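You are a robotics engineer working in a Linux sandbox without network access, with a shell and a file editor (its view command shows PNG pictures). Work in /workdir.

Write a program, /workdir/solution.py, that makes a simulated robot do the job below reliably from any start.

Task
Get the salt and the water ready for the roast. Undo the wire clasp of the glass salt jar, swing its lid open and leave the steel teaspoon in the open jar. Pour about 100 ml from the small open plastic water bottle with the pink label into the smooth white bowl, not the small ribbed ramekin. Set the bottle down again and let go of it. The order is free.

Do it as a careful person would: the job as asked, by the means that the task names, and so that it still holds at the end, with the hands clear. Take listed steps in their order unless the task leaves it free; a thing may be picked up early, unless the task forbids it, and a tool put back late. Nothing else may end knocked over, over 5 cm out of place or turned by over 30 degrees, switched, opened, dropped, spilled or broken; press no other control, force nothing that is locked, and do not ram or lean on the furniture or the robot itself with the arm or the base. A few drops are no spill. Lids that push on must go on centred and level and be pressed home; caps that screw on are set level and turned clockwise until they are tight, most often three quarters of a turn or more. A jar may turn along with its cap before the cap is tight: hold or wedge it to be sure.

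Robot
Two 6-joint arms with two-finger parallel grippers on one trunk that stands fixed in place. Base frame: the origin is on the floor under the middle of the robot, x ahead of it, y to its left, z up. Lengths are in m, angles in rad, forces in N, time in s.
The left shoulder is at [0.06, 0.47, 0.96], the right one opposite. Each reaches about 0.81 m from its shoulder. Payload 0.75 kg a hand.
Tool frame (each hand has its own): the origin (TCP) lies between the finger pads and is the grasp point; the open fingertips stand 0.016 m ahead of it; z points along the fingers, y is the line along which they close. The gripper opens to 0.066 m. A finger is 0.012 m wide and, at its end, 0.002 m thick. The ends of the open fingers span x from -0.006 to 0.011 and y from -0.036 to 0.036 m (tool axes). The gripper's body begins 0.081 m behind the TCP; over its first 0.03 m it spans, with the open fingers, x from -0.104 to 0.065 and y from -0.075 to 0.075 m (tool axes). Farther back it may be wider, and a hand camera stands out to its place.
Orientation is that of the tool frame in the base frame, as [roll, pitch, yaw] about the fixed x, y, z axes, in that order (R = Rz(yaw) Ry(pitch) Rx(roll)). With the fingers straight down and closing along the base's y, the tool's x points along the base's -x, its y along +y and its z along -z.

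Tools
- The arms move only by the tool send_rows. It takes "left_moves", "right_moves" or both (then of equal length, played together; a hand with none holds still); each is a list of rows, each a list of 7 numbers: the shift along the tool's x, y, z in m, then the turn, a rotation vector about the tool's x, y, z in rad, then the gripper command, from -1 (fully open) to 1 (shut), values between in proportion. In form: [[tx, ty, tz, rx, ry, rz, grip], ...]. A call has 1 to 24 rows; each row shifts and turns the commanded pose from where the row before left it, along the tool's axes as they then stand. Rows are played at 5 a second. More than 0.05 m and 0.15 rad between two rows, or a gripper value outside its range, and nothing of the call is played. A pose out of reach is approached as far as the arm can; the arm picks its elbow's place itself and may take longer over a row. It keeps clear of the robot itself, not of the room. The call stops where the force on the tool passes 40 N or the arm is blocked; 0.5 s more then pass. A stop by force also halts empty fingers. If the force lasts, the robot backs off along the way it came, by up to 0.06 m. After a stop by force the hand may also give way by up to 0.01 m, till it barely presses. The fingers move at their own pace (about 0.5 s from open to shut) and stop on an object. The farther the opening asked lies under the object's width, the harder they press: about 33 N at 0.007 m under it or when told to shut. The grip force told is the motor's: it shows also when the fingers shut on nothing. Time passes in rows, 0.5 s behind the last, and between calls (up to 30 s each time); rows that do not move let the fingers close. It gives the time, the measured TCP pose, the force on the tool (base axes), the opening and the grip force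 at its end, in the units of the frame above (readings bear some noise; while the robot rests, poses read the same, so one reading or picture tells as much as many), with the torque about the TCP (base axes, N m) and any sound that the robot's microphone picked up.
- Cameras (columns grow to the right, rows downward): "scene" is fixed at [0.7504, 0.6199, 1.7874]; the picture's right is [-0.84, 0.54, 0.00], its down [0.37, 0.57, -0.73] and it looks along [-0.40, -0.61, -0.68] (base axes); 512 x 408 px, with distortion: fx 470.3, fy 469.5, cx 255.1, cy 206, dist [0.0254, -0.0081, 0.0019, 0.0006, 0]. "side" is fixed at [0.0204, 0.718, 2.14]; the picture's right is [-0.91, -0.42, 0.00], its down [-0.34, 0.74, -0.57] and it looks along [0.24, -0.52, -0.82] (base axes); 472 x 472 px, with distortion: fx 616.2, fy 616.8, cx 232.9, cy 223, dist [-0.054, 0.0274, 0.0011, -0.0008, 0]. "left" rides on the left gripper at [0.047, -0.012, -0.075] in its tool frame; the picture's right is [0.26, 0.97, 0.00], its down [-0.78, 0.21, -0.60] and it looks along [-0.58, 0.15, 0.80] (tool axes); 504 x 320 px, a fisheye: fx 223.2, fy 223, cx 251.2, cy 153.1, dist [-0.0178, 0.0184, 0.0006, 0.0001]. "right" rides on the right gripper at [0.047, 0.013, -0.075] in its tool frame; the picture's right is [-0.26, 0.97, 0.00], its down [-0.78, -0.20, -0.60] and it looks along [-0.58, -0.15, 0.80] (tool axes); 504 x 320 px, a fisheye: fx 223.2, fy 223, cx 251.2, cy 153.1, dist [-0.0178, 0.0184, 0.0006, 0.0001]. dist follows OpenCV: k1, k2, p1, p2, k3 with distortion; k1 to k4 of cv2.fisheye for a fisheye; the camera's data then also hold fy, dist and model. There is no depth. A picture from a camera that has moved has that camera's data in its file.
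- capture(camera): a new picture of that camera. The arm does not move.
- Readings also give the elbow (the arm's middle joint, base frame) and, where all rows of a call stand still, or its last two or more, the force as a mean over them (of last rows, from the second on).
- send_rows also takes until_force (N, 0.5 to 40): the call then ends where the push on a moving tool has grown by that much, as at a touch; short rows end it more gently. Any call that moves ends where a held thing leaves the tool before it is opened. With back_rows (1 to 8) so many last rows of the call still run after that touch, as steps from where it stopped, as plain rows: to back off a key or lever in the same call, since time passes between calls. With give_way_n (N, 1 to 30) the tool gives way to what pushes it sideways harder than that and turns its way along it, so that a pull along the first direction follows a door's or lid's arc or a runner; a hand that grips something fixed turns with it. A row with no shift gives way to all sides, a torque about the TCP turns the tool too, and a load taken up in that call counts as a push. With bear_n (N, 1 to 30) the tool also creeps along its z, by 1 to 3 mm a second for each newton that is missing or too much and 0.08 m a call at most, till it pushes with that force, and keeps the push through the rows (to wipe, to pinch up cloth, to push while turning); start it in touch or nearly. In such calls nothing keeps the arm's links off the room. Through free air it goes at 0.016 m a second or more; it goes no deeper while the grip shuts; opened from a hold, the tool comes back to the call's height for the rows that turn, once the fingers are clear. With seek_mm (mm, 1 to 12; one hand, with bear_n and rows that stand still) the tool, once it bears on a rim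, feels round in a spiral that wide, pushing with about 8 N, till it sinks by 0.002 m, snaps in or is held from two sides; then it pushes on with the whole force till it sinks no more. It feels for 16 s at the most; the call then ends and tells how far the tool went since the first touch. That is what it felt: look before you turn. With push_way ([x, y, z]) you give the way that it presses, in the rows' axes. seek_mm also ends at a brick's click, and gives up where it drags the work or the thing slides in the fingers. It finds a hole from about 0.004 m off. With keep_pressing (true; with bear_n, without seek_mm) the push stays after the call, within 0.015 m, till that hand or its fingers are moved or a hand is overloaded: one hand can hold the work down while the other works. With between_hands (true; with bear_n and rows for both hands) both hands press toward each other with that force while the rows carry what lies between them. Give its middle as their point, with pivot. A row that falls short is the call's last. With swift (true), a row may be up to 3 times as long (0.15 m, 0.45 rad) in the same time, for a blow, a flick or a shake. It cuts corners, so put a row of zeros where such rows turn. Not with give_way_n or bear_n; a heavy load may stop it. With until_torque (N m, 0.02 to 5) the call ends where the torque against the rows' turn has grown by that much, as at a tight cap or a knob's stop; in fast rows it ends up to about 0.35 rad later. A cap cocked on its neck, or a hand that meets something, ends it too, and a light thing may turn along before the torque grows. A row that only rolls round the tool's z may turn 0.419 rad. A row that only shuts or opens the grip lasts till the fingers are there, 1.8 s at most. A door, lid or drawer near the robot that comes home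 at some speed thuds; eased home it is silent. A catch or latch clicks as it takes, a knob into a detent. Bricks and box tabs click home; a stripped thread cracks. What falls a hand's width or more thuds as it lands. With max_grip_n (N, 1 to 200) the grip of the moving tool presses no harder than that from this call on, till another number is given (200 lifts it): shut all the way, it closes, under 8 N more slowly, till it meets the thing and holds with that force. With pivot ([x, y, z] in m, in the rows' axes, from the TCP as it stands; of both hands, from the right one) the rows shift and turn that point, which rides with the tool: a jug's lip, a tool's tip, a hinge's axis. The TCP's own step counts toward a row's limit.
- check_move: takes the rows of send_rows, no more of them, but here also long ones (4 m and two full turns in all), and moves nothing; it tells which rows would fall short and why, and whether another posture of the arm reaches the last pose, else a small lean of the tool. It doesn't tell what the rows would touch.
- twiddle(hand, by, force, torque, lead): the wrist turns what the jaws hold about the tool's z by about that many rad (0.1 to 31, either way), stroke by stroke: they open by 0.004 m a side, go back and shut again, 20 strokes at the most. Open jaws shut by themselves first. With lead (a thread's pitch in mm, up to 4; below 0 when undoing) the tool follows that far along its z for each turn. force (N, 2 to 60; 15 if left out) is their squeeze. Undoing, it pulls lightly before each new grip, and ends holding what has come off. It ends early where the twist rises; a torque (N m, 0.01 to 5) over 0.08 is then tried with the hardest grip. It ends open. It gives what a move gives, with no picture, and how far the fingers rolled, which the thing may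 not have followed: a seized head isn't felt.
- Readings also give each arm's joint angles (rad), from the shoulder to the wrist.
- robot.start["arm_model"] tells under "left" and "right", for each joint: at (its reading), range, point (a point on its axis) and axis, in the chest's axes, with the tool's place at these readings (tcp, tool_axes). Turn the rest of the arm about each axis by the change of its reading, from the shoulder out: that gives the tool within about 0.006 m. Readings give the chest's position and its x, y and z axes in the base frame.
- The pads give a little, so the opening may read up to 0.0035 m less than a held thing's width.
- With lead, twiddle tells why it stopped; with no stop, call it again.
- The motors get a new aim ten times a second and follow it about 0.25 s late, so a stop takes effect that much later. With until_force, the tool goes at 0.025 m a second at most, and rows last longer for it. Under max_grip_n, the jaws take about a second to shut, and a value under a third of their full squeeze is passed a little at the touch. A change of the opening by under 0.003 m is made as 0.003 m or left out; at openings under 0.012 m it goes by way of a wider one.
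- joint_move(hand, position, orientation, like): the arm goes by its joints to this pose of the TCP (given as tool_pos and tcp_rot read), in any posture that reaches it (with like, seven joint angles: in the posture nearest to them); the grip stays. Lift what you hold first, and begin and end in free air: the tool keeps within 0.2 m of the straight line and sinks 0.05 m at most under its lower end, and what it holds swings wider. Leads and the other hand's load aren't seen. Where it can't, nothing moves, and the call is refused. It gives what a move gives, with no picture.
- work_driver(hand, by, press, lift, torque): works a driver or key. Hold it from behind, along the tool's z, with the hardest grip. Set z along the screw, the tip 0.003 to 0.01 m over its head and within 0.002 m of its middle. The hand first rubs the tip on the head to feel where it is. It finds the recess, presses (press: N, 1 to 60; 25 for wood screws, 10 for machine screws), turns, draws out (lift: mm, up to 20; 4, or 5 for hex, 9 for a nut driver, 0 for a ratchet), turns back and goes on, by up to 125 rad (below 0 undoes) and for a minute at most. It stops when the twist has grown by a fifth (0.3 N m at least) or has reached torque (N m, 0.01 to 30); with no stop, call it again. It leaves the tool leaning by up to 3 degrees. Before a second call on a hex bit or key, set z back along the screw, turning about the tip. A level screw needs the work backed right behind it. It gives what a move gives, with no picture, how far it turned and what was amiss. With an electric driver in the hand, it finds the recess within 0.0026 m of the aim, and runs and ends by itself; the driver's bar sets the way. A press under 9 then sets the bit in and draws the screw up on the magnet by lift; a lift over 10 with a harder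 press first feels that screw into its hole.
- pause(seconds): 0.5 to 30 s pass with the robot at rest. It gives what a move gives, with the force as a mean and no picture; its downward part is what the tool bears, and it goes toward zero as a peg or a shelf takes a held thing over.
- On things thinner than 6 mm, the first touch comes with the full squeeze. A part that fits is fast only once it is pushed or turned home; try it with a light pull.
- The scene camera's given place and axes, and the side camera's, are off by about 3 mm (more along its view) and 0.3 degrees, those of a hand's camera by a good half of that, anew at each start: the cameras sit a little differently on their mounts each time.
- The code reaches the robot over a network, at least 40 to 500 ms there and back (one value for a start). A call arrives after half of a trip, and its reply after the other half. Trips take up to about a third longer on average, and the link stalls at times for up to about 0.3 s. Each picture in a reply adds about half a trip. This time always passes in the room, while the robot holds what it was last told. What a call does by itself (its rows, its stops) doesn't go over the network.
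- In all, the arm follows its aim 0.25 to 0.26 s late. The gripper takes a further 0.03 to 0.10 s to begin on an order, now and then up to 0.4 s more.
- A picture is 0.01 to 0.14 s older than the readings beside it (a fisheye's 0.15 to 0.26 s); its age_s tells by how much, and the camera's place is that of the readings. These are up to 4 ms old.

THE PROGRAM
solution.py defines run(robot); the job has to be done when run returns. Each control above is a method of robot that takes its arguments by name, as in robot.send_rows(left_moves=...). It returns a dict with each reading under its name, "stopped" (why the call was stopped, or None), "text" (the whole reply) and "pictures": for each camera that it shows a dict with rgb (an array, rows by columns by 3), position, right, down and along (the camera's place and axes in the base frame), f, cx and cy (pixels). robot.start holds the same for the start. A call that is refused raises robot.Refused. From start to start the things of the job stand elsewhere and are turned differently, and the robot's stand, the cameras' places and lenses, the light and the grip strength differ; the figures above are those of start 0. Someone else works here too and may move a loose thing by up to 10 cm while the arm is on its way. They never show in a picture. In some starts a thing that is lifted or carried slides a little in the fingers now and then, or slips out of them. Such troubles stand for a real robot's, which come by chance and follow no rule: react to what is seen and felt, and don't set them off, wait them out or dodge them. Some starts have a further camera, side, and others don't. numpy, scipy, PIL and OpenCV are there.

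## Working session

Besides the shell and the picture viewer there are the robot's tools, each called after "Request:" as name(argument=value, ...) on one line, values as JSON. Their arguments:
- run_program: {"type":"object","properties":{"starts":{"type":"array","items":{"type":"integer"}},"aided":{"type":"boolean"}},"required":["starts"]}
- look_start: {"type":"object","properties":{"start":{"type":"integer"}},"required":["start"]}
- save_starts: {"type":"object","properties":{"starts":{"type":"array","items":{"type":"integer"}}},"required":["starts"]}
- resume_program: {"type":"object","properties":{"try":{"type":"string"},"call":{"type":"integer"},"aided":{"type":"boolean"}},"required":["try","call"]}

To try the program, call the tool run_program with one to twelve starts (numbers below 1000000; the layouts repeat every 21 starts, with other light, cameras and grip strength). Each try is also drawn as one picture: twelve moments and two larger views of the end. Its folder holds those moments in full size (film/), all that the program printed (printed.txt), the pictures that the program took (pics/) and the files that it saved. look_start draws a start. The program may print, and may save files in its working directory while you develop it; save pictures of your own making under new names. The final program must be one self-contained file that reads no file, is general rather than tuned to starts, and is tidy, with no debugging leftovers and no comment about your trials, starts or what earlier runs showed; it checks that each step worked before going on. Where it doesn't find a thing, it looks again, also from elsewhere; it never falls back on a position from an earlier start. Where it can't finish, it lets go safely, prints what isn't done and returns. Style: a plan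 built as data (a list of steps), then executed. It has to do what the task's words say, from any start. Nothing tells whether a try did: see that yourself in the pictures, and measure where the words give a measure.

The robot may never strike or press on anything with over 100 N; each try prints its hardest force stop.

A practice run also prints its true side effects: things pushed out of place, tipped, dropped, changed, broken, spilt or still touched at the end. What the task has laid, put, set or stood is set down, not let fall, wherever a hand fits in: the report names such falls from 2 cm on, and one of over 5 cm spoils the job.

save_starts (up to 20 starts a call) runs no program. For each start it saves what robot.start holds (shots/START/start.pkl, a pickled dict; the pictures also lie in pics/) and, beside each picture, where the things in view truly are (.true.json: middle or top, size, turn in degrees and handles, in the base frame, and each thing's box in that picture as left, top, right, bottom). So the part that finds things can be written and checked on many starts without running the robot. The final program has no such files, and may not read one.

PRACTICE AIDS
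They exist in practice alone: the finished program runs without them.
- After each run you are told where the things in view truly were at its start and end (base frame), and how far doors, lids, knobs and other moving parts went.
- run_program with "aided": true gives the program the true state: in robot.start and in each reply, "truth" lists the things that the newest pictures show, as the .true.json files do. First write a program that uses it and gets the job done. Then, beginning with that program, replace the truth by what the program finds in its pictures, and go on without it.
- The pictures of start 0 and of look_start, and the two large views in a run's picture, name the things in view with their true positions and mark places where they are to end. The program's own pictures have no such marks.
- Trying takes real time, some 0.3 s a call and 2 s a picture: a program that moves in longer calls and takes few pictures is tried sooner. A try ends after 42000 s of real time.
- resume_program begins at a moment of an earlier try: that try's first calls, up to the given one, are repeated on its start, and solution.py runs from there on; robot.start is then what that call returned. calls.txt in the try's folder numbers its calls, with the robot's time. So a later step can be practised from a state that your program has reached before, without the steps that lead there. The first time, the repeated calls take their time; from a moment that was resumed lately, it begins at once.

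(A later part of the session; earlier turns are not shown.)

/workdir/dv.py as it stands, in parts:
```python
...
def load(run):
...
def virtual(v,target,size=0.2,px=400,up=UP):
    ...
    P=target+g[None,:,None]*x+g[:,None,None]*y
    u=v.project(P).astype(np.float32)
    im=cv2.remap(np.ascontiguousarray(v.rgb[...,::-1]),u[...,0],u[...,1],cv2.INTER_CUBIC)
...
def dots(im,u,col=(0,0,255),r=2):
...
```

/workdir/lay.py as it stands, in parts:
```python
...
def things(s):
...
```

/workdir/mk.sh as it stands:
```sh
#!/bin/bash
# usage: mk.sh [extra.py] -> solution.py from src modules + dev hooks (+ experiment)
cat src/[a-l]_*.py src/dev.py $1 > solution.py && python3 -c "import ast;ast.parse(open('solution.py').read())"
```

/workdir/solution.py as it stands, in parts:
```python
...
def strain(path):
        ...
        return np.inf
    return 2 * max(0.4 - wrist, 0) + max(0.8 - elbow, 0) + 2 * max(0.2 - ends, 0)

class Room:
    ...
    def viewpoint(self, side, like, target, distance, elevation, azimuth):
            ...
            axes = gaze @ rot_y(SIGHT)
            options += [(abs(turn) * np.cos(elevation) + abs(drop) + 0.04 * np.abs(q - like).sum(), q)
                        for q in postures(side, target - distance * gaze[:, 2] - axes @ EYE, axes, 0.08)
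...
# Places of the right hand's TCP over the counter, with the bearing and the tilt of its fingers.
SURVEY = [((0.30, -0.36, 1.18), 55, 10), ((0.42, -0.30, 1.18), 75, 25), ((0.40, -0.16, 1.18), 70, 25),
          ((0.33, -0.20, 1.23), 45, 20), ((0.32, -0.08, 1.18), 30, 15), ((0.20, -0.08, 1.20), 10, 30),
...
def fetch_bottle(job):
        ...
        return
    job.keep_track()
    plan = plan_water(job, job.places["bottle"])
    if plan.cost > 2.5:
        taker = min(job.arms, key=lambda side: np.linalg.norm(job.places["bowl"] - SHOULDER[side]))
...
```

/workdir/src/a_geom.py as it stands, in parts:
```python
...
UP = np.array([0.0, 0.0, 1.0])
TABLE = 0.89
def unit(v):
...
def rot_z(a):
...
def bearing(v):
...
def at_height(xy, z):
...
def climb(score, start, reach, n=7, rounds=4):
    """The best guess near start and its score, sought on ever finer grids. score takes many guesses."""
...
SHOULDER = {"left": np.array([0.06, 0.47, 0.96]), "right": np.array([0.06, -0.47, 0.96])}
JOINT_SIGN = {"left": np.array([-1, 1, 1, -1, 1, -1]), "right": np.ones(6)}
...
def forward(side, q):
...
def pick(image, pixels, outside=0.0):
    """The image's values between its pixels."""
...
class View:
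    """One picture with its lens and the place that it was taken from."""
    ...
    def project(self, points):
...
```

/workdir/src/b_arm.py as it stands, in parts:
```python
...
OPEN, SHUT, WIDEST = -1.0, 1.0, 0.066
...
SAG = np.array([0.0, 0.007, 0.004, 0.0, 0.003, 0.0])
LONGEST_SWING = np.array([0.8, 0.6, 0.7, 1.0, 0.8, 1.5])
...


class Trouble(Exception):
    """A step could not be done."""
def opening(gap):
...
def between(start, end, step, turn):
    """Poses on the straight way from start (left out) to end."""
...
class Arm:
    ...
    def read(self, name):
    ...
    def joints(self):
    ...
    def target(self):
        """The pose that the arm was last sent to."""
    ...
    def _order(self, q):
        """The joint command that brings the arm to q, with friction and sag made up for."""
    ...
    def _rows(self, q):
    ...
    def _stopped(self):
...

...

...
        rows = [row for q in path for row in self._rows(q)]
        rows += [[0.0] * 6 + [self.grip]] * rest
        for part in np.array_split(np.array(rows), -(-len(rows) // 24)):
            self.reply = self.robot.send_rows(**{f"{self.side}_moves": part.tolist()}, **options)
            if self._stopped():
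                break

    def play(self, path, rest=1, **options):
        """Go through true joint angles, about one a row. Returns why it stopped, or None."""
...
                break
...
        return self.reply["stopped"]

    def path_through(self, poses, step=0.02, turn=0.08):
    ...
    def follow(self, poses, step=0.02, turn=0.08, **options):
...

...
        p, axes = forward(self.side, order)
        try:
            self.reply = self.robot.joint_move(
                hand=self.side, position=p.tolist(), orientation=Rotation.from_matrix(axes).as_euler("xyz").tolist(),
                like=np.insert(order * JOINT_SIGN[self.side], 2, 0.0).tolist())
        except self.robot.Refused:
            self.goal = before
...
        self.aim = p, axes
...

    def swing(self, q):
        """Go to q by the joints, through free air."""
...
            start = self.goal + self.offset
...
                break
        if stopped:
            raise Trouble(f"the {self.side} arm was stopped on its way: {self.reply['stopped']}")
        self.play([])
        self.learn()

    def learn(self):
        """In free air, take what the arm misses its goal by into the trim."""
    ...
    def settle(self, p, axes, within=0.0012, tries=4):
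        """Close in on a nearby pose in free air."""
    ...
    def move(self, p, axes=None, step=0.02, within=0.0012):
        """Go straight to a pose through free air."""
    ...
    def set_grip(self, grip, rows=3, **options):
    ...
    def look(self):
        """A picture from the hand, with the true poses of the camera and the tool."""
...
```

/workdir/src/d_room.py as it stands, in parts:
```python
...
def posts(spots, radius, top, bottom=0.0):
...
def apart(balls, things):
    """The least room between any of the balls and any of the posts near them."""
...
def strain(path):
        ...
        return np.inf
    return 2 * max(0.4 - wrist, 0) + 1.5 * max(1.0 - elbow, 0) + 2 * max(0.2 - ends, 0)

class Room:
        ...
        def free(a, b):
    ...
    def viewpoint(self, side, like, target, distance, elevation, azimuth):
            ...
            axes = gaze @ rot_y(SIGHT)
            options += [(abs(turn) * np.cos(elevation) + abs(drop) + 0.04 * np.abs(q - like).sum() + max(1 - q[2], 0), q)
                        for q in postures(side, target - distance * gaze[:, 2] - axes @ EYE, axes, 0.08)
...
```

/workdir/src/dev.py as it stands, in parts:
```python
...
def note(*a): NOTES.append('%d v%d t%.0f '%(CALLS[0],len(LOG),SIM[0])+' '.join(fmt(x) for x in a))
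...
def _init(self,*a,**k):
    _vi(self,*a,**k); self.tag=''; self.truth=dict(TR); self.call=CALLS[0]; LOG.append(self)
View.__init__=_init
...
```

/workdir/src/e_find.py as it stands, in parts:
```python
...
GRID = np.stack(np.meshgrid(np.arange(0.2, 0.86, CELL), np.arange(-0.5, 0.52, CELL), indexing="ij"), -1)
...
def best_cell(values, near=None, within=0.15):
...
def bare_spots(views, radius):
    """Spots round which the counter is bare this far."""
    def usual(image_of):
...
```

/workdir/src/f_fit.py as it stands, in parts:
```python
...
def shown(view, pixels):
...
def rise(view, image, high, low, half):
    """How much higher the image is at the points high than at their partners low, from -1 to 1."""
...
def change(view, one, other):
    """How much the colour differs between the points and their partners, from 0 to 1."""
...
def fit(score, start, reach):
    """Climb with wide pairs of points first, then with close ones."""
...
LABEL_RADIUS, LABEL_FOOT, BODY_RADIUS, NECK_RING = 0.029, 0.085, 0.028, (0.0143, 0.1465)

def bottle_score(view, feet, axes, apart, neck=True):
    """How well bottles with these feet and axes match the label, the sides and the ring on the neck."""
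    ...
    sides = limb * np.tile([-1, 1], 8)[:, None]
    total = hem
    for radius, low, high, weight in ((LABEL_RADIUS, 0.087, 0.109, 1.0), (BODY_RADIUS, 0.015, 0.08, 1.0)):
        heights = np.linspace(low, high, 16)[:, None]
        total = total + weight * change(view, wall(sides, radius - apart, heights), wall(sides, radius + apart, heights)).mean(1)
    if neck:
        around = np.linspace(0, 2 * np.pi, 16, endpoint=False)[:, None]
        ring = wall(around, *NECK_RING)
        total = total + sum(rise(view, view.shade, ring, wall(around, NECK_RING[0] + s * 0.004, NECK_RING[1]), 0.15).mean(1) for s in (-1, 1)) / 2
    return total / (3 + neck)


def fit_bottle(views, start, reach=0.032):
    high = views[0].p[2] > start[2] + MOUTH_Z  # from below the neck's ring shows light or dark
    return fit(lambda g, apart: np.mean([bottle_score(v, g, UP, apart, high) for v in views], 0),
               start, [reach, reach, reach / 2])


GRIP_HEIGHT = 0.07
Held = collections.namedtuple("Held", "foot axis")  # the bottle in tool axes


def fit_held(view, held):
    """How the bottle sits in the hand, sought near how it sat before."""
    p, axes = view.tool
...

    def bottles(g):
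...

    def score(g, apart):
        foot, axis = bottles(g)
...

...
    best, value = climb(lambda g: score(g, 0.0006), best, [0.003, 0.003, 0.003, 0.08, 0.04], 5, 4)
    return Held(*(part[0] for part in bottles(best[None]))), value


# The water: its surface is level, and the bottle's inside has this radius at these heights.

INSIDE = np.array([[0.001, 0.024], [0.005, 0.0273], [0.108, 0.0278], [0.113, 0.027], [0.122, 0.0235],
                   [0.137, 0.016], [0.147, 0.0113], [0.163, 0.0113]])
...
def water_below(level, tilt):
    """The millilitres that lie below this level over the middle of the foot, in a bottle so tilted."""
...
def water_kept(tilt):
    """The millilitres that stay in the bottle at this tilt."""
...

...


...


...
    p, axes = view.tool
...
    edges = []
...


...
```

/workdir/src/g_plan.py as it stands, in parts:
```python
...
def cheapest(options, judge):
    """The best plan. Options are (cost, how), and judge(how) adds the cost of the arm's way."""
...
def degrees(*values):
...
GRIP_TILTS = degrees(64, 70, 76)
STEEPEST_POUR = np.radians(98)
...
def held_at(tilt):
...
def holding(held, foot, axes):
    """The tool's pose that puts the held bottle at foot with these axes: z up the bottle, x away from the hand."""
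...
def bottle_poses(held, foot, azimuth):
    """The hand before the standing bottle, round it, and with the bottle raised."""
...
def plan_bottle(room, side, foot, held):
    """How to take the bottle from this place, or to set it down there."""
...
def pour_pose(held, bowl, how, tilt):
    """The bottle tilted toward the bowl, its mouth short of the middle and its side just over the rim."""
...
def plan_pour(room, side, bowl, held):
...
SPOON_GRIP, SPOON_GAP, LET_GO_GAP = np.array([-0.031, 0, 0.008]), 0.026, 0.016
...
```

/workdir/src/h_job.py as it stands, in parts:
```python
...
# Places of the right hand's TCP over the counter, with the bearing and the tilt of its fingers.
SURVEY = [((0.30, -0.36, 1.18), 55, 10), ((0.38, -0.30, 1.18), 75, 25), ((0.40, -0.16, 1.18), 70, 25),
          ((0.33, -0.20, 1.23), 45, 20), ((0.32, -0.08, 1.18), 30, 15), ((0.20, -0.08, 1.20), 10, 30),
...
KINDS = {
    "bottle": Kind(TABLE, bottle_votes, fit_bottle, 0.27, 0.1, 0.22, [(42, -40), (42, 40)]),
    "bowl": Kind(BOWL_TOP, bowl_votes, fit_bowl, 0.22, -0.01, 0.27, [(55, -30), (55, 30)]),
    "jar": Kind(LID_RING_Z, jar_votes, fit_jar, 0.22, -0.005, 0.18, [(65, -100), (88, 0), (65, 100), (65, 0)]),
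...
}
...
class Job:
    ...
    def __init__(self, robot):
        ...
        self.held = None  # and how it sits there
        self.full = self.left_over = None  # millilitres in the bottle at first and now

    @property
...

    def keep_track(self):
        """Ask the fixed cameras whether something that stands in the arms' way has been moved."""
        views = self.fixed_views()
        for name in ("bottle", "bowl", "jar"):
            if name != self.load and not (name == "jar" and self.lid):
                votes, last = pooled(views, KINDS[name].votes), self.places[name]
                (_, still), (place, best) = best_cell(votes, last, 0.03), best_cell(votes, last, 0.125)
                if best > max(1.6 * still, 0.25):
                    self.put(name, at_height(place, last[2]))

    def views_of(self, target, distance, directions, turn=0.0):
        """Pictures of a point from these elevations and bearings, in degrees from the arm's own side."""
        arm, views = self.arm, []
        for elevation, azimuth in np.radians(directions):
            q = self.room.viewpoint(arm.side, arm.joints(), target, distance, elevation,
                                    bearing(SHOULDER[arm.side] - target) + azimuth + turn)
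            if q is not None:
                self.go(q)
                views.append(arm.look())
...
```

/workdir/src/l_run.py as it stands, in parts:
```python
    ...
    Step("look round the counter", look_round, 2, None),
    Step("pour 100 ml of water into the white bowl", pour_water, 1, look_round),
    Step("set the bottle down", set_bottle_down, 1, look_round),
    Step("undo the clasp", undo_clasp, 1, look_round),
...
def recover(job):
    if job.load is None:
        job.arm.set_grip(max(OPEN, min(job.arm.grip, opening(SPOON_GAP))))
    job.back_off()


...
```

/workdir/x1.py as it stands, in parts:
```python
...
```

```bash
cd /workdir
python3 - <<'EOF'
import re
def sub(f,a,b,n=1):
    s=open(f).read(); assert s.count(a)>=1,(f,a); open(f,'w').write(s.replace(a,b,n))
f='src/b_arm.py'
sub(f,'''LONGEST_SWING = np.array([0.8, 0.6, 0.7, 1.0, 0.8, 1.5])
''','''LONGEST_SWING = np.array([0.8, 0.6, 0.7, 1.0, 0.8, 1.5])
STRETCHED = 1.15  # with the elbow straighter than this, friction alone can read as the force that stops a move
''')
sub(f,'''    def play(self, path, rest=1, **options):
        """Go through true joint angles, about one a row. Returns why it stopped, or None."""
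        rows = [row for q in path for row in self._rows(q)]
        rows += [[0.0] * 6 + [self.grip]] * rest
        for part in np.array_split(np.array(rows), -(-len(rows) // 24)):
            self.reply = self.robot.send_rows(**{f"{self.side}_moves": part.tolist()}, **options)
            if self._stopped():
                return self.reply["stopped"]
        return None
''','''    def _stopped_by_friction(self):
        return "passed its limit" in (self.reply["stopped"] or "") and self.goal[2] < STRETCHED

    def _send(self, path, rest, options):
        rows = [row for q in path for row in self._rows(q)]
        rows += [[0.0] * 6 + [self.grip]] * rest
        for part in np.array_split(np.array(rows), -(-len(rows) // 24)):
            self.reply = self.robot.send_rows(**{f"{self.side}_moves": part.tolist()}, **options)
            if self._stopped():
                break

    def play(self, path, rest=1, **options):
        """Go through true joint angles, about one a row. Returns why it stopped, or None."""
        for _ in range(3):
            self._send(path, rest, options)
            if not self._stopped_by_friction():
                break
            if len(path):
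                reached = np.abs(np.array(path) - self.joints()).sum(1).argmin()
                ahead = [self.joints(), *path[reached:]]
                path = [q for a, b in zip(ahead, ahead[1:]) for q in np.linspace(a, b, 4)[1:]]
        return self.reply["stopped"]
''')
s=open(f).read()
a=s.index('    def swing(self, q):'); b=s.index('    def learn(self):')
s=s[:a]+'''    def _joint_move(self, q):
        before, order = self.goal, self._order(q)
        p, axes = forward(self.side, order)
        try:
            self.reply = self.robot.joint_move(
                hand=self.side, position=p.tolist(), orientation=Rotation.from_matrix(axes).as_euler("xyz").tolist(),
                like=np.insert(order * JOINT_SIGN[self.side], 2, 0.0).tolist())
        except self.robot.Refused:
            self.goal = before
            return self.play(np.linspace(before + self.offset, q, 13)[1:])
        self.aim = p, axes
        return self._stopped()

    def swing(self, q):
        """Go to q by the joints, through free air."""
        for share in (1, 0.25, 0.1):
            start = self.goal + self.offset
            n = int(np.abs((q - start) / (share * LONGEST_SWING)).max()) + 1
            stopped = any(self._joint_move(goal) for goal in np.linspace(start, q, n + 1)[1:])
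            if not self._stopped_by_friction():
                break
        if stopped:
            raise Trouble(f"the {self.side} arm was stopped on its way: {self.reply['stopped']}")
        self.play([])
        self.learn()

'''+s[b:]
open(f,'w').write(s)
f='src/d_room.py'
sub(f,"2 * max(0.4 - wrist, 0) + max(0.8 - elbow, 0) + 2 * max(0.2 - ends, 0)","2 * max(0.4 - wrist, 0) + 1.5 * max(1.0 - elbow, 0) + 2 * max(0.2 - ends, 0)")
sub(f,"abs(drop) + 0.04 * np.abs(q - like).sum(), q)","abs(drop) + 0.04 * np.abs(q - like).sum() + max(1 - q[2], 0), q)")
sub('src/h_job.py',"((0.42, -0.30, 1.18), 75, 25)","((0.38, -0.30, 1.18), 75, 25)")

f='src/f_fit.py'
s=open(f).read()
a=s.index('def fit_held(view, held):'); b=s.index('# The water: its surface')
s=s[:a]+'''def fit_held(view, held):
    """How the bottle sits in the hand, sought near how it sat before."""
    p, axes = view.tool
    ahead, aside = np.cross([0, 1, 0], held.axis), np.array([0, 1, 0])

    def bottles(g):
        axis = unit(held.axis + g[:, 3:] @ [ahead, aside])
        return held.foot + GRIP_HEIGHT * (held.axis - axis) + g[:, :3] @ [held.axis, aside, ahead], axis

    def score(g, apart):
        foot, axis = bottles(g)
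        return bottle_score(view, p + foot @ axes.T, axis @ axes.T, apart, neck=False) - g[:, 3:] ** 2 @ [0.5, 4.0]

    best, _ = climb(lambda g: score(g, 0.0015), [-0.012, 0, 0, 0, 0], [0.027, 0, 0.012, 0.24, 0], (19, 1, 9, 7, 1), 1)
    best, value = climb(lambda g: score(g, 0.0006), best, [0.003, 0.003, 0.003, 0.08, 0.04], 5, 4)
    return Held(*(part[0] for part in bottles(best[None]))), value


'''+s[b:]
s=s.rstrip('\n')+'''


def tilt_keeping(volume):
    tilts = np.radians(np.arange(100.0, 50.0, -1))
    return np.interp(volume, [water_kept(tilt) for tilt in tilts], tilts)


VOLUMES = np.arange(10.0, 291.0)


def water_line(view, held):
    """For each volume, how sharp an edge shows where its surface meets the near wall, and how much of that is seen."""
    p, axes = view.tool
    foot, axis = p + axes @ held.foot, axes @ held.axis
    toward = view.p - foot - axis * ((view.p - foot) @ axis)
    arc = np.arccos(BODY_RADIUS / np.linalg.norm(toward)) * np.linspace(-0.85, 0.85, 48)[:, None]
    aside = np.cross(axis, unit(toward))
    wall = INSIDE[1, 1] * (np.cos(arc) * unit(toward) + np.sin(arc) * aside)
    levels = np.linspace(-0.03, 0.17, 201)
    levels = np.interp(VOLUMES, water_below(levels, np.arccos(axis[2])), levels)
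    edges = []
    for lean in np.linspace(-0.05, 0.05, 9):
        z = (levels[:, None] + lean * wall @ aside - wall[:, 2]) / axis[2]
        pixels = [view.project(foot + wall + (z + up / axis[2])[..., None] * axis) for up in np.linspace(-0.0018, 0.0018, 4)]
        seen = (z > 0.012) & (z < LABEL_FOOT - 0.003) & shown(view, pixels[0])
        below, step, above = np.linalg.norm(np.diff([[pick(c, u) for c in view.colours] for u in pixels], axis=0), axis=1)
        beside = (below + above) / 2
        edges.append(((step - beside) / (step + beside + 0.08) * seen).mean(1))
    return np.max(edges, 0), seen.mean(1)


def water_volume(lines, least, most):
    """The volume that the lines of several views agree on, and by how much it beats any other."""
    edge, seen = np.sum([(ndimage.maximum_filter1d(edge, 7), seen) for edge, seen in lines], 0)
    scores = np.where((VOLUMES >= least) & (VOLUMES <= most), ndimage.uniform_filter1d(edge / (seen + 0.4), 7), 0)
    volume = VOLUMES[scores.argmax()]
    return volume, scores.max() - scores[np.abs(VOLUMES - volume) > 12].max()


'''
open(f,'w').write(s)
EOF
cat > t34.py <<'EOF'
from dv import *
for r in sys.argv[1:]:
    A=load(r); V=[v for v in A if v.tag=='water']; H=[fit_held(v,Held(np.array(v.held[0]),unit(v.held[1]*np.array([1,0,1])))) for v in V]
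    L=[water_line(v,h) for v,(h,s) in zip(V,H)]
    print(r,[water_volume([l],0,300) for l in L].__repr__().replace('np.float64','').replace('np.float32','')[:0],[tuple(np.round(water_volume([l],0,300),2)) for l in L])
    print('   pooled',[np.round(water_volume(L[a:b],0,300),2) for a,b in((0,4),(4,6),(6,8)) if L[a:b]])
    print('   pitch',[round(float(np.degrees(np.arcsin(-h.axis[2]))),1) for h,s in H],'aside',[round(float(np.degrees(h.axis[1])),1) for h,s in H],[round(float(s),2) for h,s in H])
EOF
python3 t34.py 018_start3 018_start11 018_start17 018_start20 019_start7 018_start0 2>&1 | sed 's/np.float64//g' | tail -30 | cut -c1-250
```

```text
018_start3  [((83.0), (0.02)), ((190.0), (0.2)), ((195.0), (0.23)), ((197.0), (0.01)), ((171.0), (0.08)), ((173.0), (0.29)), ((75.0), (0.09)), ((95.0), (0.06))]
   pooled [array([194.  ,   0.12]), array([173.  ,   0.21]), array([78.  ,  0.02])]
   pitch [15.8, 23.8, 19.5, 13.5, 19.5, 13.8, 19.8, 17.2] aside [-0.1, -0.9, -0.9, 0.1, -1.3, 0.4, -2.4, -1.3] [0.61, 0.45, 0.55, 0.57, 0.55, 0.58, 0.54, 0.57]
018_start11  [((186.0), (0.45)), ((186.0), (0.16)), ((181.0), (0.22)), ((182.0), (0.13)), ((184.0), (0.11)), ((185.0), (0.36)), ((127.0), (0.08)), ((121.0), (0.04))]
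   pooled [array([185.  ,   0.22]), array([185.  ,   0.26]), array([126.  ,   0.05])]
   pitch [17.7, 14.0, 16.3, 15.4, 14.3, 15.1, 19.4, 22.6] aside [2.6, 0.3, 1.4, 1.0, 1.0, 1.3, 0.4, 1.7] [0.59, 0.56, 0.56, 0.6, 0.58, 0.6, 0.58, 0.55]
018_start17  [((159.0), (0.01)), ((194.0), (0.09)), ((217.0), (0.29)), ((217.0), (0.13)), ((143.0), (0.16)), ((148.0), (0.16)), ((109.0), (0.07)), ((121.0), (0.03))]
   pooled [array([217.  ,   0.27]), array([146.  ,   0.14]), array([110.  ,   0.05])]
   pitch [18.8, 19.1, 19.7, 22.5, 20.0, 19.1, 19.7, 18.8] aside [0.6, 0.3, 0.1, -1.0, 0.6, 0.0, 0.3, 0.4] [0.6, 0.62, 0.61, 0.53, 0.56, 0.6, 0.58, 0.59]
018_start20  [((181.0), (0.36)), ((182.0), (0.29)), ((181.0), (0.23)), ((158.0), (0.21)), ((188.0), (0.11)), ((181.0), (0.37)), ((110.0), (0.15)), ((113.0), (0.14))]
   pooled [array([182.  ,   0.29]), array([181.  ,   0.31]), array([111.  ,   0.16])]
   pitch [12.8, 11.4, 12.5, 25.8, 13.4, 12.8, 15.9, 12.5] aside [0.4, 0.1, -0.3, 0.8, -0.6, 0.0, -1.4, 0.4] [0.61, 0.62, 0.52, 0.45, 0.54, 0.63, 0.47, 0.62]
019_start7  [((169.0), (0.26)), ((180.0), (0.03)), ((166.0), (0.05)), ((167.0), (0.0))]
   pooled [array([167.  ,   0.14])]
   pitch [22.7, 22.2, 22.2, 23.0] aside [0.0, 0.0, 0.4, 0.4] [0.54, 0.58, 0.53, 0.57]
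018_start0  [((185.0), (0.24)), ((185.0), (0.32)), ((184.0), (0.28)), ((182.0), (0.19)), ((168.0), (0.26)), ((172.0), (0.19))]
   pooled [array([184.  ,   0.36]), array([171.  ,   0.28])]
   pitch [21.2, 21.2, 20.6, 20.9, 24.3, 24.9] aside [0.4, 0.1, 0.7, 0.1, 0.0, -0.1] [0.55, 0.51, 0.52, 0.51, 0.49, 0.55]
```

```bash
cd /workdir && cat > t36.py <<'EOF'
from dv import *
def draw(v,h,im):
    p,A=v.tool; foot,axis=p+A@h.foot,A@h.axis
    e1=unit(np.cross(axis,A[:,1])); e2=np.cross(axis,e1); a=np.linspace(0,2*np.pi,40)[:,None]
    for r,z,c in((.029,.085,(0,255,0)),(.028,.02,(255,255,0)),(.029,.108,(0,255,255))):
        dots(im,v.project(foot+axis*z+r*(np.cos(a)*e1+np.sin(a)*e2))*1.5,c,1)
if __name__=='__main__':
  ims=[]
  for r,k in(('018_start20',0),('018_start20',3),('018_start20',7),('018_start3',1),('018_start11',3),('018_start17',7)):
    v=[v for v in load(r) if v.tag=='water'][k]; h,s=fit_held(v,Held(np.array(v.held[0]),unit(v.held[1]*np.array([1,0,1]))))
    im=cv2.resize(np.ascontiguousarray(v.rgb[...,::-1]),None,fx=1.5,fy=1.5,interpolation=cv2.INTER_CUBIC); draw(v,h,im); ims.append(im[::-1,::-1][:,130:630])
  cv2.imwrite('v/a.png',np.vstack([np.hstack(ims[:3]),np.hstack(ims[3:])]))
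EOF
python3 t36.py 2>&1 | tail -3
```

```text
(no output)
```

View /workdir/v/a.png

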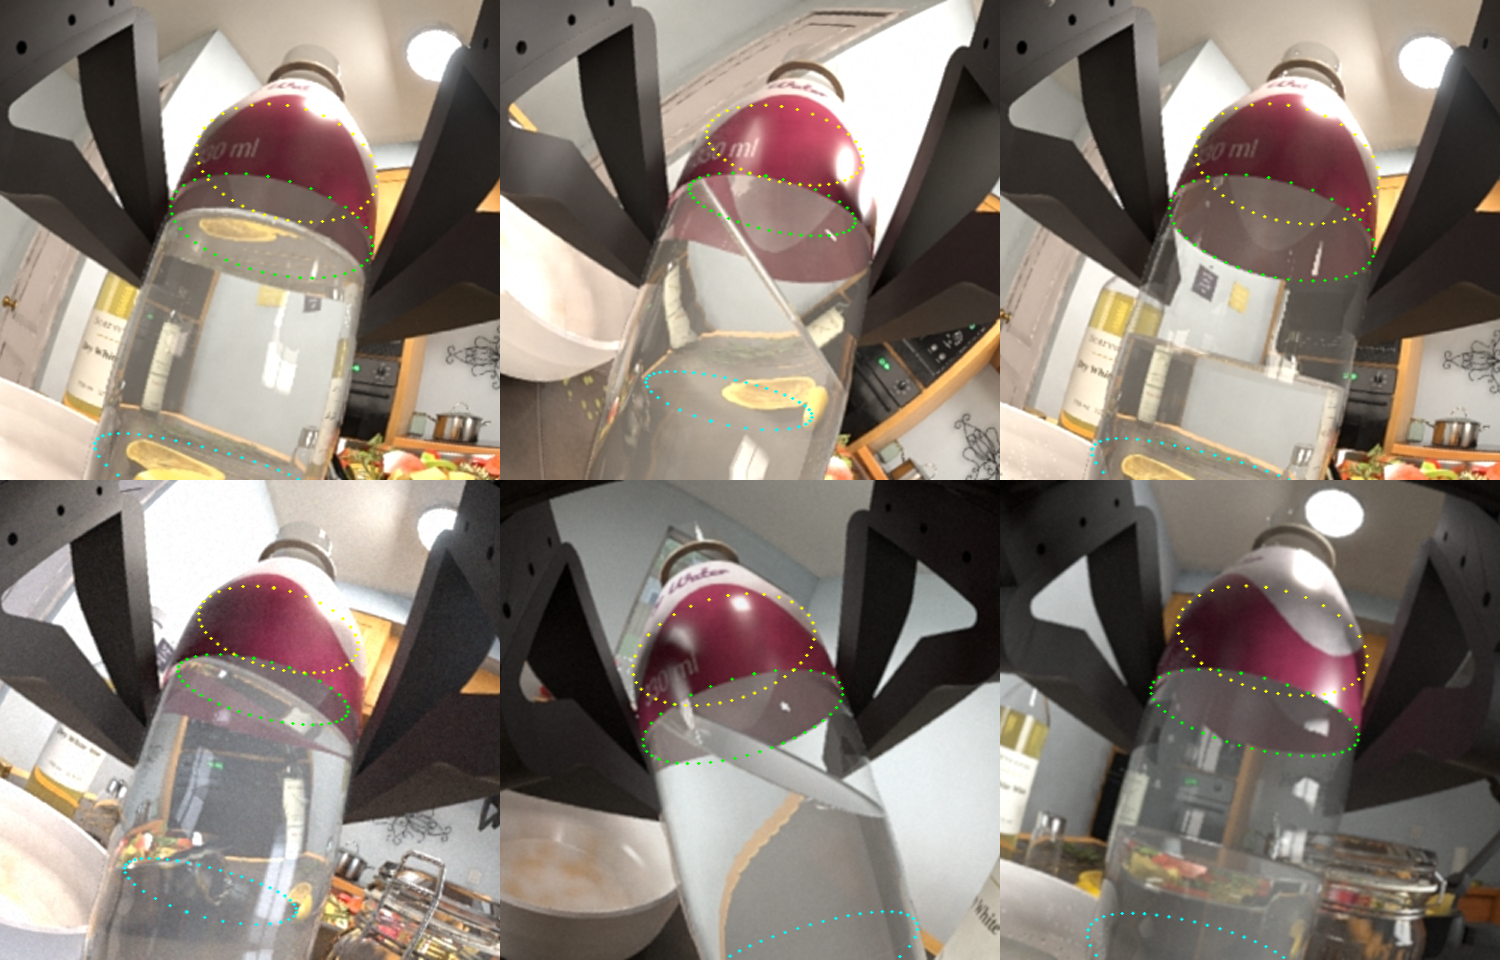

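```bash
cd /workdir && python3 - <<'EOF'
def sub(f,a,b,n=1):
    s=open(f).read(); assert s.count(a)>=1,(f,a); open(f,'w').write(s.replace(a,b,n))
f='src/f_fit.py'
s=open(f).read()
a=s.index('    total = hem\n'); b=s.index('GRIP_HEIGHT = 0.07')
s=s[:a]+'''    total = hem
    for radius, low, high in ((LABEL_RADIUS, 0.087, 0.109), (BODY_RADIUS, 0.015, 0.08)):
        heights = np.linspace(low, high, 16)[:, None]
        total = total + change(view, wall(sides, radius - apart, heights), wall(sides, radius + apart, heights)).mean(1)
    radius, height = NECK_RING
    if from_below:
        far_hem = change(view, *(wall(np.pi + 1.3 * arc, LABEL_RADIUS, LABEL_FOOT + s * apart) for s in (-1.5, 1.5)))
        collar = change(view, *(wall(1.3 * arc, radius + 0.0012 + s * apart, height + s * apart) for s in (-1, 1)))
        return (total + far_hem.mean(1) + collar.mean(1)) / 5
    around = np.linspace(0, 2 * np.pi, 16, endpoint=False)[:, None]
    collar = [rise(view, view.shade, wall(around, radius, height), wall(around, radius + s, height), 0.15) for s in (-0.004, 0.004)]
    return (total + np.mean(collar, (0, 2))) / 4


def fit_bottle(views, start, reach=0.032):
    from_below = views[0].p[2] < start[2] + LABEL_FOOT
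    return fit(lambda g, apart: np.mean([bottle_score(v, g, UP, apart, from_below) for v in views], 0),
               start, [reach, reach, reach / 2])


'''+s[b:]
s=s.replace("def bottle_score(view, feet, axes, apart, neck=True):","def bottle_score(view, feet, axes, apart, from_below):")
s=s.replace("return bottle_score(view, p + foot @ axes.T, axis @ axes.T, apart, neck=False) - g[:, 3:] ** 2 @ [0.5, 4.0]","return bottle_score(view, p + foot @ axes.T, axis @ axes.T, apart, True) - g**2 @ [0, 0, 150, 0.5, 4]")
open(f,'w').write(s)
EOF
cat > t34.py <<'EOF'
from dv import *
for r in sys.argv[1:]:
    A=load(r); V=[v for v in A if v.tag=='water']; h0=[v for v in A if hasattr(v,'held')][0].held; h0=Held(np.array(h0[0]),unit(h0[1]*np.array([1,0,1])))
    H=[fit_held(v,h0) for v in V]
    L=[water_line(v,h) for v,(h,s) in zip(V,H)]
    print(r,[tuple(np.round(water_volume([l],0,300),2)) for l in L])
    print('   pooled',[np.round(water_volume(L[a:b],0,300),2) for a,b in((0,4),(4,6),(6,8)) if L[a:b]])
    print('   pitch',[round(float(np.degrees(np.arcsin(-h.axis[2]))),1) for h,s in H],'aside',[round(float(np.degrees(h.axis[1])),1) for h,s in H],[round(float(s),2) for h,s in H])
    print('   hem',*[((h.foot+h.axis*.085)*1e3).round(1) for h,s in H])
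EOF
python3 t34.py 018_start3 018_start11 018_start17 018_start20 019_start7 018_start0 2>&1 | sed 's/np.float64//g' | tail -30 | cut -c1-250
```

```text
018_start3 [((84.0), (0.05)), ((198.0), (0.29)), ((199.0), (0.22)), ((198.0), (0.04)), ((176.0), (0.12)), ((169.0), (0.26)), ((89.0), (0.09)), ((101.0), (0.03))]
   pooled [array([199.  ,   0.26]), array([169.  ,   0.26]), array([89.  ,  0.06])]
   pitch [15.5, 17.2, 15.8, 15.0, 15.8, 16.4, 15.2, 14.1] aside [0.1, -0.6, 0.6, 0.6, 0.7, 0.1, 0.3, 0.9] [0.54, 0.49, 0.48, 0.5, 0.51, 0.52, 0.53, 0.53]
   hem [-15.    0.6   2. ] [-18.7   2.1   4.1] [-14.9   0.4   1.7] [-13.    0.4   0.5] [-14.2   0.2   1.1] [-16.    0.8   2.2] [-12.2   0.7  -0.1] [-13.5   1.    1.6]
018_start11 [((187.0), (0.49)), ((186.0), (0.15)), ((185.0), (0.18)), ((182.0), (0.14)), ((182.0), (0.09)), ((186.0), (0.37)), ((126.0), (0.08)), ((127.0), (0.04))]
   pooled [array([186.  ,   0.26]), array([184.  ,   0.22]), array([127.  ,   0.07])]
   pitch [16.9, 16.7, 16.1, 16.1, 16.4, 16.7, 20.4, 20.7] aside [1.4, 1.4, 1.4, 1.3, 1.3, 1.0, 0.7, 0.6] [0.54, 0.53, 0.55, 0.56, 0.55, 0.52, 0.6, 0.59]
   hem [-8.2 -1.1 -2.4] [-7.2 -0.7 -2.9] [-7.1 -0.7 -3.1] [-7.1 -0.8 -3.1] [-7.6 -1.  -3. ] [-6.7 -0.8 -3.1] [-5.8 -1.1 -4.6] [-5.4 -0.8 -4.7]
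018_start17 [((155.0), (0.01)), ((192.0), (0.08)), ((215.0), (0.28)), ((221.0), (0.14)), ((145.0), (0.17)), ((148.0), (0.16)), ((110.0), (0.07)), ((119.0), (0.02))]
   pooled [array([216. ,   0.2]), array([147.  ,   0.19]), array([110.  ,   0.06])]
   pitch [21.4, 20.8, 22.0, 20.8, 20.0, 20.2, 20.2, 20.2] aside [-0.6, 0.0, -0.3, 0.3, 0.3, -0.1, 0.3, 0.1] [0.51, 0.51, 0.51, 0.48, 0.5, 0.55, 0.52, 0.54]
   hem [-7.3  1.4 -4.6] [-6.4  1.2 -5. ] [-6.9  1.1 -5.1] [-5.2  0.5 -6. ] [-5.   0.7 -5.6] [-5.1  1.2 -5.4] [-5.2  0.7 -5.6] [-5.   1.1 -5.5]
018_start20 [((180.0), (0.38)), ((178.0), (0.31)), ((178.0), (0.22)), ((180.0), (0.18)), ((189.0), (0.11)), ((180.0), (0.35)), ((113.0), (0.13)), ((114.0), (0.11))]
   pooled [array([178.  ,   0.39]), array([180.  ,   0.29]), array([113.  ,   0.15])]
   pitch [14.2, 14.8, 14.5, 14.5, 13.9, 14.2, 11.9, 12.2] aside [0.0, -0.3, -0.9, 0.1, -0.1, 0.0, 0.0, 0.7] [0.52, 0.5, 0.45, 0.45, 0.5, 0.54, 0.53, 0.6]
   hem [-14.5   0.9   2.3] [-16.3   1.6   3.1] [-15.4   1.6   2.8] [-14.5   0.9   2.2] [-11.9   0.5   0.7] [-13.6   0.9   1.4] [-11.4   0.5   1.1] [-11.8   0.9   1.2]
019_start7 [((172.0), (0.28)), ((167.0), (0.01)), ((166.0), (0.04)), ((168.0), (0.01))]
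   pooled [array([171.  ,   0.13])]
   pitch [19.9, 22.5, 22.2, 22.5] aside [0.7, -0.3, -0.3, -0.3] [0.49, 0.51, 0.46, 0.48]
   hem [-5.8  1.7  2.8] [-5.9  1.6  1.4] [-5.5  1.3  0.9] [-5.8  1.8  1.3]
018_start0 [((182.0), (0.24)), ((182.0), (0.34)), ((183.0), (0.38)), ((180.0), (0.14)), ((165.0), (0.22)), ((168.0), (0.24))]
   pooled [array([182.  ,   0.39]), array([168.  ,   0.26])]
   pitch [23.2, 23.5, 22.3, 23.5, 26.3, 27.5] aside [0.7, 0.1, 0.1, 0.0, -0.1, 0.6] [0.48, 0.44, 0.44, 0.43, 0.43, 0.47]
   hem [19.9 -1.4 17.8] [19.9 -1.2 17.9] [20.4 -1.2 16.6] [20.  -1.2 17.1] [20.3 -1.  20.6] [20.1 -1.4 18.7]
```

```bash
cd /workdir && cat > src/i_water.py <<'EOF'


# ---------------------------------------------------------------- the water

WANTED, NEAR_ENOUGH = 100.0, 7.0
SQUEEZES = (18.0, 21.0)  # the thin bottle bears little more
BOTTLE_GAPS, LONGEST_SLIDE = (0.044, 0.059), 0.016
READING_TILTS = degrees(25, 35, 45, 55)


def other(side):
    return "left" if side == "right" else "right"


def plan_water(job, foot):
    """The arm and the tilt of its grip that best take the bottle from foot and pour."""
    def judge(how):
        side, tilt = how
        take = plan_bottle(job.room, side, foot, held_at(tilt))
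        if take.path is None:
            return np.inf, None
        return take.cost + plan_pour(job.room, side, job.places["bowl"], held_at(tilt)).cost, take.path

    return cheapest([(abs(tilt - GRIP_TILTS[1]), (side, tilt)) for side in job.arms for tilt in GRIP_TILTS], judge)


def bottle_spots(job):
    """Bare spots for the bottle, each with a cost for standing near the jar, the spoon or the bowl."""
    spots = [at_height(spot, TABLE) for spot in bare_spots(job.overview, 0.042)]
    others = np.vstack([v for k, v in job.room.things.items() if k not in ("bottle", "counter")]
                       + [posts(job.places["spoon"], 0.06, TABLE + 0.2)])
    room = [apart(np.array([[*spot[:2], TABLE + 0.04, LABEL_RADIUS]]), others) for spot in spots]
    return [(20 * max(0.08 - r, 0), spot) for r, spot in zip(room, spots) if r > 0.02]


def see_bottle(job):
    """See how the bottle sits in the hand now. Returns the picture and the fit."""
    view = job.arm.look()
    view.free[:] = 1
    held, score = fit_held(view, job.held)
    note("held", held.foot, held.axis, score)
    if score < 0.25 or job.arm.read("finger_gap") < BOTTLE_GAPS[0]:
        raise Trouble("the bottle has slipped")
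    job.held = middle_of([held])
    return view, held


def middle_of(fits):
    """The usual seat of the bottle in these fits, square to the fingers."""
    axis = unit(np.median([held.axis for held in fits], 0) * [1, 0, 1])
    middle = np.median([held.foot + GRIP_HEIGHT * held.axis for held in fits], 0)
    return Held(middle - GRIP_HEIGHT * axis, axis)


def has_slid(held):
    return -held.foot @ held.axis > GRIP_HEIGHT + LONGEST_SLIDE


def grasp_bottle(job, tilt, squeeze):
    arm, held = job.arm, held_at(tilt)
    job.locate("bottle")
    plan = need(plan_bottle(job.room, arm.side, job.places["bottle"], held), "take the bottle")
    job.go(plan.path[0])
    for stage, reach in ((0, 0.016), (1, 0.006)):
        arm.move(*bottle_poses(held, job.places["bottle"], plan.how)[stage], step=0.012)
        foot, score = fit_bottle([arm.look()], job.places["bottle"], reach)
        note("bottle at hand", stage, foot, score)
        if score < 0.3:
            raise Trouble("the bottle is no longer where it was seen")
        job.put("bottle", foot)
    _, (p, axes), raised = bottle_poses(held, foot, plan.how)
    arm.settle(p, axes)
    gap = arm.set_grip(SHUT, 8, max_grip_n=squeeze)
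    note("gap", gap, arm.read("grasp_force"))
    if not BOTTLE_GAPS[0] < gap < BOTTLE_GAPS[1]:
        raise Trouble("the fingers have not got the bottle")
    p, axes = arm.pose()
    job.load, job.held = "bottle", Held((foot - p) @ axes * [1, 0, 1], unit(axes[2] * [1, 0, 1]))
    del job.room.things["bottle"]
    for pose in between(arm.target(), raised, 0.026, 1.0):
        arm.move(*pose, step=0.006, within=0.004)
        if has_slid(see_bottle(job)[1]):
            return False
    return True


def take_bottle(job, side, tilt):
    job.use(side)
    for squeeze in SQUEEZES:
        if grasp_bottle(job, tilt, max(squeeze, job.squeeze)):
            return
        job.squeeze = SQUEEZES[-1]
        lower_bottle(job, job.places["bottle"])
    raise Trouble("the bottle slides in the fingers")


def lower_bottle(job, foot):
    """From just over this spot, set the bottle on the counter, let go and see that it stands."""
    arm = job.arm
    azimuth = bearing(arm.target()[1][:, 2])
    (back, axes), (p, _), _ = bottle_poses(job.held, foot, azimuth)
    arm.move(p + 0.006 * UP, axes, step=0.008)
    arm.follow([(p - 0.002 * UP, axes)], step=0.003, rest=2)
    arm.set_grip(OPEN, 5)
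    job.load = None
    job.put("bottle", foot)
    job.sighted.pop("bottle", None)
    arm.move(back, axes, step=0.012, within=0.004)
    foot, score = fit_bottle([arm.look()], foot, 0.016)
    note("stood", foot, score)
    if score < 0.3:
        raise Trouble("the bottle does not stand where it was set down")
    job.put("bottle", foot)


def stand_bottle(job, foot):
    plan = need(plan_bottle(job.room, job.arm.side, foot, job.held), "set the bottle down")
    job.go(plan.path[-1])
    for height in (0.04, 0.02):
        job.arm.move(*holding(job.held, foot + height * UP, rot_z(plan.how)), step=0.012, within=0.003)
        see_bottle(job)
    lower_bottle(job, foot)


def set_bottle_down(job):
    if job.load != "bottle":
        return
    home, side = job.places["bottle"], job.arm.side
    job.keep_track()
    spots = [(0.0, home)] + [(0.5 + cost, spot) for cost, spot in bottle_spots(job)]
    stand_bottle(job, need(cheapest(spots, lambda spot: plan_bottle(job.room, side, spot, job.held)[:2]),
                           "set the bottle down").how)


def pass_bottle(job, taker):
    """Stand the bottle where the other arm can take it."""
    giver, foot = other(taker), job.places["bottle"]
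    held = held_at(GRIP_TILTS[1])

    def judge(spot):
        take = plan_bottle(job.room, taker, spot, held)
        return (take.cost + plan_bottle(job.room, giver, spot, held).cost, take.path) if take.path else (np.inf, None)

    spot = need(cheapest([(cost + np.linalg.norm(spot - foot), spot) for cost, spot in bottle_spots(job)], judge),
                "pass the bottle on").how
    take_bottle(job, giver, GRIP_TILTS[1])
    stand_bottle(job, spot)


def fetch_bottle(job):
    """Get the bottle well seated in a hand that can pour from it."""
    if job.load == "bottle":
        if not has_slid(job.held) and plan_pour(job.room, job.arm.side, job.places["bowl"], job.held).path:
            return
        set_bottle_down(job)
    job.keep_track()
    plan = plan_water(job, job.places["bottle"])
    note("water plan", plan.cost, plan.how)
    if plan.cost > 3.0:
        pass_bottle(job, min(job.arms, key=lambda side: np.linalg.norm(job.places["bowl"] - SHOULDER[side])))
        plan = plan_water(job, job.places["bottle"])
    side, tilt = need(plan, "take the bottle and pour").how
    job.use(side)
    job.locate("bowl")
    take_bottle(job, side, tilt)


class Pour:
    """The held bottle beside the bowl."""

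    def __init__(self, job):
        self.job, self.arm = job, job.arm
        job.keep_track()
        plan = need(plan_pour(job.room, self.arm.side, job.places["bowl"], job.held), "pour")
        note("pour", plan.cost, plan.how, np.min(plan.path, 0)[2])
        job.go(plan.path[0])
        self.how = plan.how
        self.check()

    def check(self):
        if "bowl" in self.job.keep_track():
            raise Trouble("the bowl has been moved")
        if has_slid(self.job.held):
            raise Trouble("the bottle has slid in the fingers")

    def tilt_at(self, axes):
        return np.arccos(np.clip(axes[2] @ self.job.held.axis, -1, 1))

    def tip(self, tilt, **pace):
        start = self.tilt_at(self.arm.target()[1])
        tilts = np.linspace(start, tilt, 2 + int(abs(tilt - start) / 0.15))[1:]
        stopped = self.arm.follow([pour_pose(self.job.held, self.job.places["bowl"], self.how, t) for t in tilts], **pace)
        if stopped:
            raise Trouble(f"the pouring hand was stopped: {stopped}")

    def measure(self, tilts, least=VOLUMES[0], most=VOLUMES[-1]):
        """The millilitres in the bottle, from its water line at several tilts."""
        lines = []
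        for series in (tilts, tilts[::-1] + 0.08, tilts - 0.09):
            seen = []
            for tilt in series:
                self.tip(tilt, rest=4)
                self.arm.learn()
                seen.append(see_bottle(self.job))
            self.job.held = usual = middle_of([held for _, held in seen])
            lines += [water_line(view, usual if abs((held.foot - usual.foot) @ usual.axis) < 0.004 else held)
                      for view, held in seen]
            volume, margin = water_volume(lines, least, most)
            note("water", volume, margin, [water_volume([line], least, most)[0] for line in lines])
            if margin > 0.07:
                break
        if margin < 0.02:
            raise Trouble("the water line does not show")
        return volume

    def let_run(self, onset, tilt):
        """Tip slowly from where the water nears the lip, hold, and tip back. Returns the tool's axes when tipped."""
        self.tip(onset - 0.1)
        self.arm.learn()
        self.tip(tilt, turn=0.012)
        axes = self.arm.target()[1]
        self.arm.play([], rest=24)
        note("tipped", np.degrees([tilt, self.tilt_at(self.arm.pose()[1])]))
        self.tip(READING_TILTS[-1])
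        return axes


def pour_water(job):
    """Pour in stages, each aimed by the water line that the last one left."""
    fetch_bottle(job)
    pour = Pour(job)
    try:
        left = pour.measure(READING_TILTS)
        job.full = job.full or left
        goal, lag = job.full - WANTED, -0.01
        for _ in range(5):
            if left < goal + NEAR_ENOUGH:
                break
            pour.check()
            tilt = min(tilt_keeping(goal) + lag, STEEPEST_POUR)
            axes = pour.let_run(tilt_keeping(left), tilt)
            left = pour.measure(READING_TILTS[::-1], water_kept(tilt + 0.09), min(left + 8, water_kept(tilt - 0.11)))
            lag = np.clip(pour.tilt_at(axes) - tilt_keeping(left), -0.07, 0.08)
    finally:
        if job.arm.read("finger_gap") > BOTTLE_GAPS[0]:
            pour.tip(0.0)
    job.poured = job.full - left
    note("POURED", job.full, left, job.poured)
    if job.poured < WANTED - 2 * NEAR_ENOUGH:
        raise Trouble(f"only {job.poured:.0f} ml have run out")
EOF
python3 - <<'EOF'
def sub(f,a,b,n=1):
    s=open(f).read(); assert s.count(a)>=1,(f,a); open(f,'w').write(s.replace(a,b,n))
f='src/h_job.py'
sub(f,'''        self.full = self.left_over = None  # millilitres in the bottle at first and now
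''','''        self.sighted = {}  # where and how clearly the scene camera last saw things
        self.squeeze = 0.0
        self.full = self.poured = None  # millilitres in the bottle at first, and in the bowl
''')
s=open(f).read()
a=s.index('    def keep_track(self):'); b=s.index('    def views_of(')
s=s[:a]+'''    def keep_track(self):
        """Ask the scene camera what has been moved since it last looked. Returns the names."""
        view, moved = View(self.robot.capture(camera="scene")["pictures"]["scene"], "scene"), []
        for name in ("bottle", "bowl", "jar"):
            if name == self.load or name == "jar" and self.lid:
                continue
            votes, place = KINDS[name].votes(view)[0], self.places[name]
            last, clearly = self.sighted.get(name) or best_cell(votes, place, 0.025)
            (_, still), (now, best) = best_cell(votes, last, 0.012), best_cell(votes, last, 0.125)
            if best > max(1.5 * still, 0.65 * clearly, 0.2):
                note("MOVED", name, last, now, still, best, clearly)
                self.put(name, place + at_height(now - last, 0))
                last = now
                moved.append(name)
            self.sighted[name] = last, max(clearly, still)
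        return moved

'''+s[b:]
s=s.rstrip('\n')+'\n    job.keep_track()\n'
open(f,'w').write(s)
f='src/dev.py'
sub(f,"self.tag=''","self.tag=' '.join(x.name for x in traceback.extract_stack()[-7:-1])")
sub('src/l_run.py','pour_water, 1,','pour_water, 4,')
sub('src/l_run.py','set_bottle_down, 1,','set_bottle_down, 3,')
sub('src/l_run.py','''    if job.load is None:
        job.arm.set_grip(max(OPEN, min(job.arm.grip, opening(SPOON_GAP))))
    job.back_off()
''','''    """After trouble: know what the hand still holds, and draw it back."""
    arm = job.arm
    if job.load and arm.read("finger_gap") < {"bottle": 0.02, "spoon": 0.002}[job.load]:
        job.load = None
    if job.load is None:
        arm.set_grip(OPEN if arm.read("finger_gap") > 0.04 else min(arm.grip, opening(SPOON_GAP)))
    job.back_off()
''')
EOF
echo 'PLAN=PLAN[:3]+PLAN[-1:]' > x1.py; ./mk.sh x1.py
cat > t37.py <<'EOF'
from dv import *
# false positives / strengths of scene tracking
for r in sys.argv[1:]:
    V=[v for v in load(r) if v.name=='scene']; T={}
    for v in load(r):
        for k,t in v.truth.items(): T.setdefault(k,t)
    for name in('bottle','bowl','jar'):
        out=[]; last=None
        for v in V:
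            votes=KINDS[name].votes(v)[0]
            if last is None: last,cl=best_cell(votes,T[name],.025); out.append(str(((last-T[name][:2])*1e3).round()))
            still=best_cell(votes,last,.012)[1]; far=np.where(np.linalg.norm(GRID-last,axis=-1)>.025,votes,-1); out.append('%.2f/%.2f'%(still,best_cell(far,last,.125)[1]))
        print(r[4:],name,' '.join(out))
EOF
python3 t37.py 017_start14 018_start{0,3,11,17,20} 019_start7 2>&1 | cut -c1-220 | head -30
```

```text
Traceback (most recent call last):
  File "/workdir/t37.py", line 4, in <module>
    V=[v for v in load(r) if v.name=='scene']; T={}
                  ~~~~^^^
  File "/workdir/dv.py", line 9, in load
    for d in pickle.load(open(f'/workdir/runs/{run}/views.pkl','rb')):
             ~~~~~~~~~~~^^^^^^^^^^^^^^^^^^^^^^^^^^^^^^^^^^^^^^^^^^^^^
EOFError: Ran out of input
```

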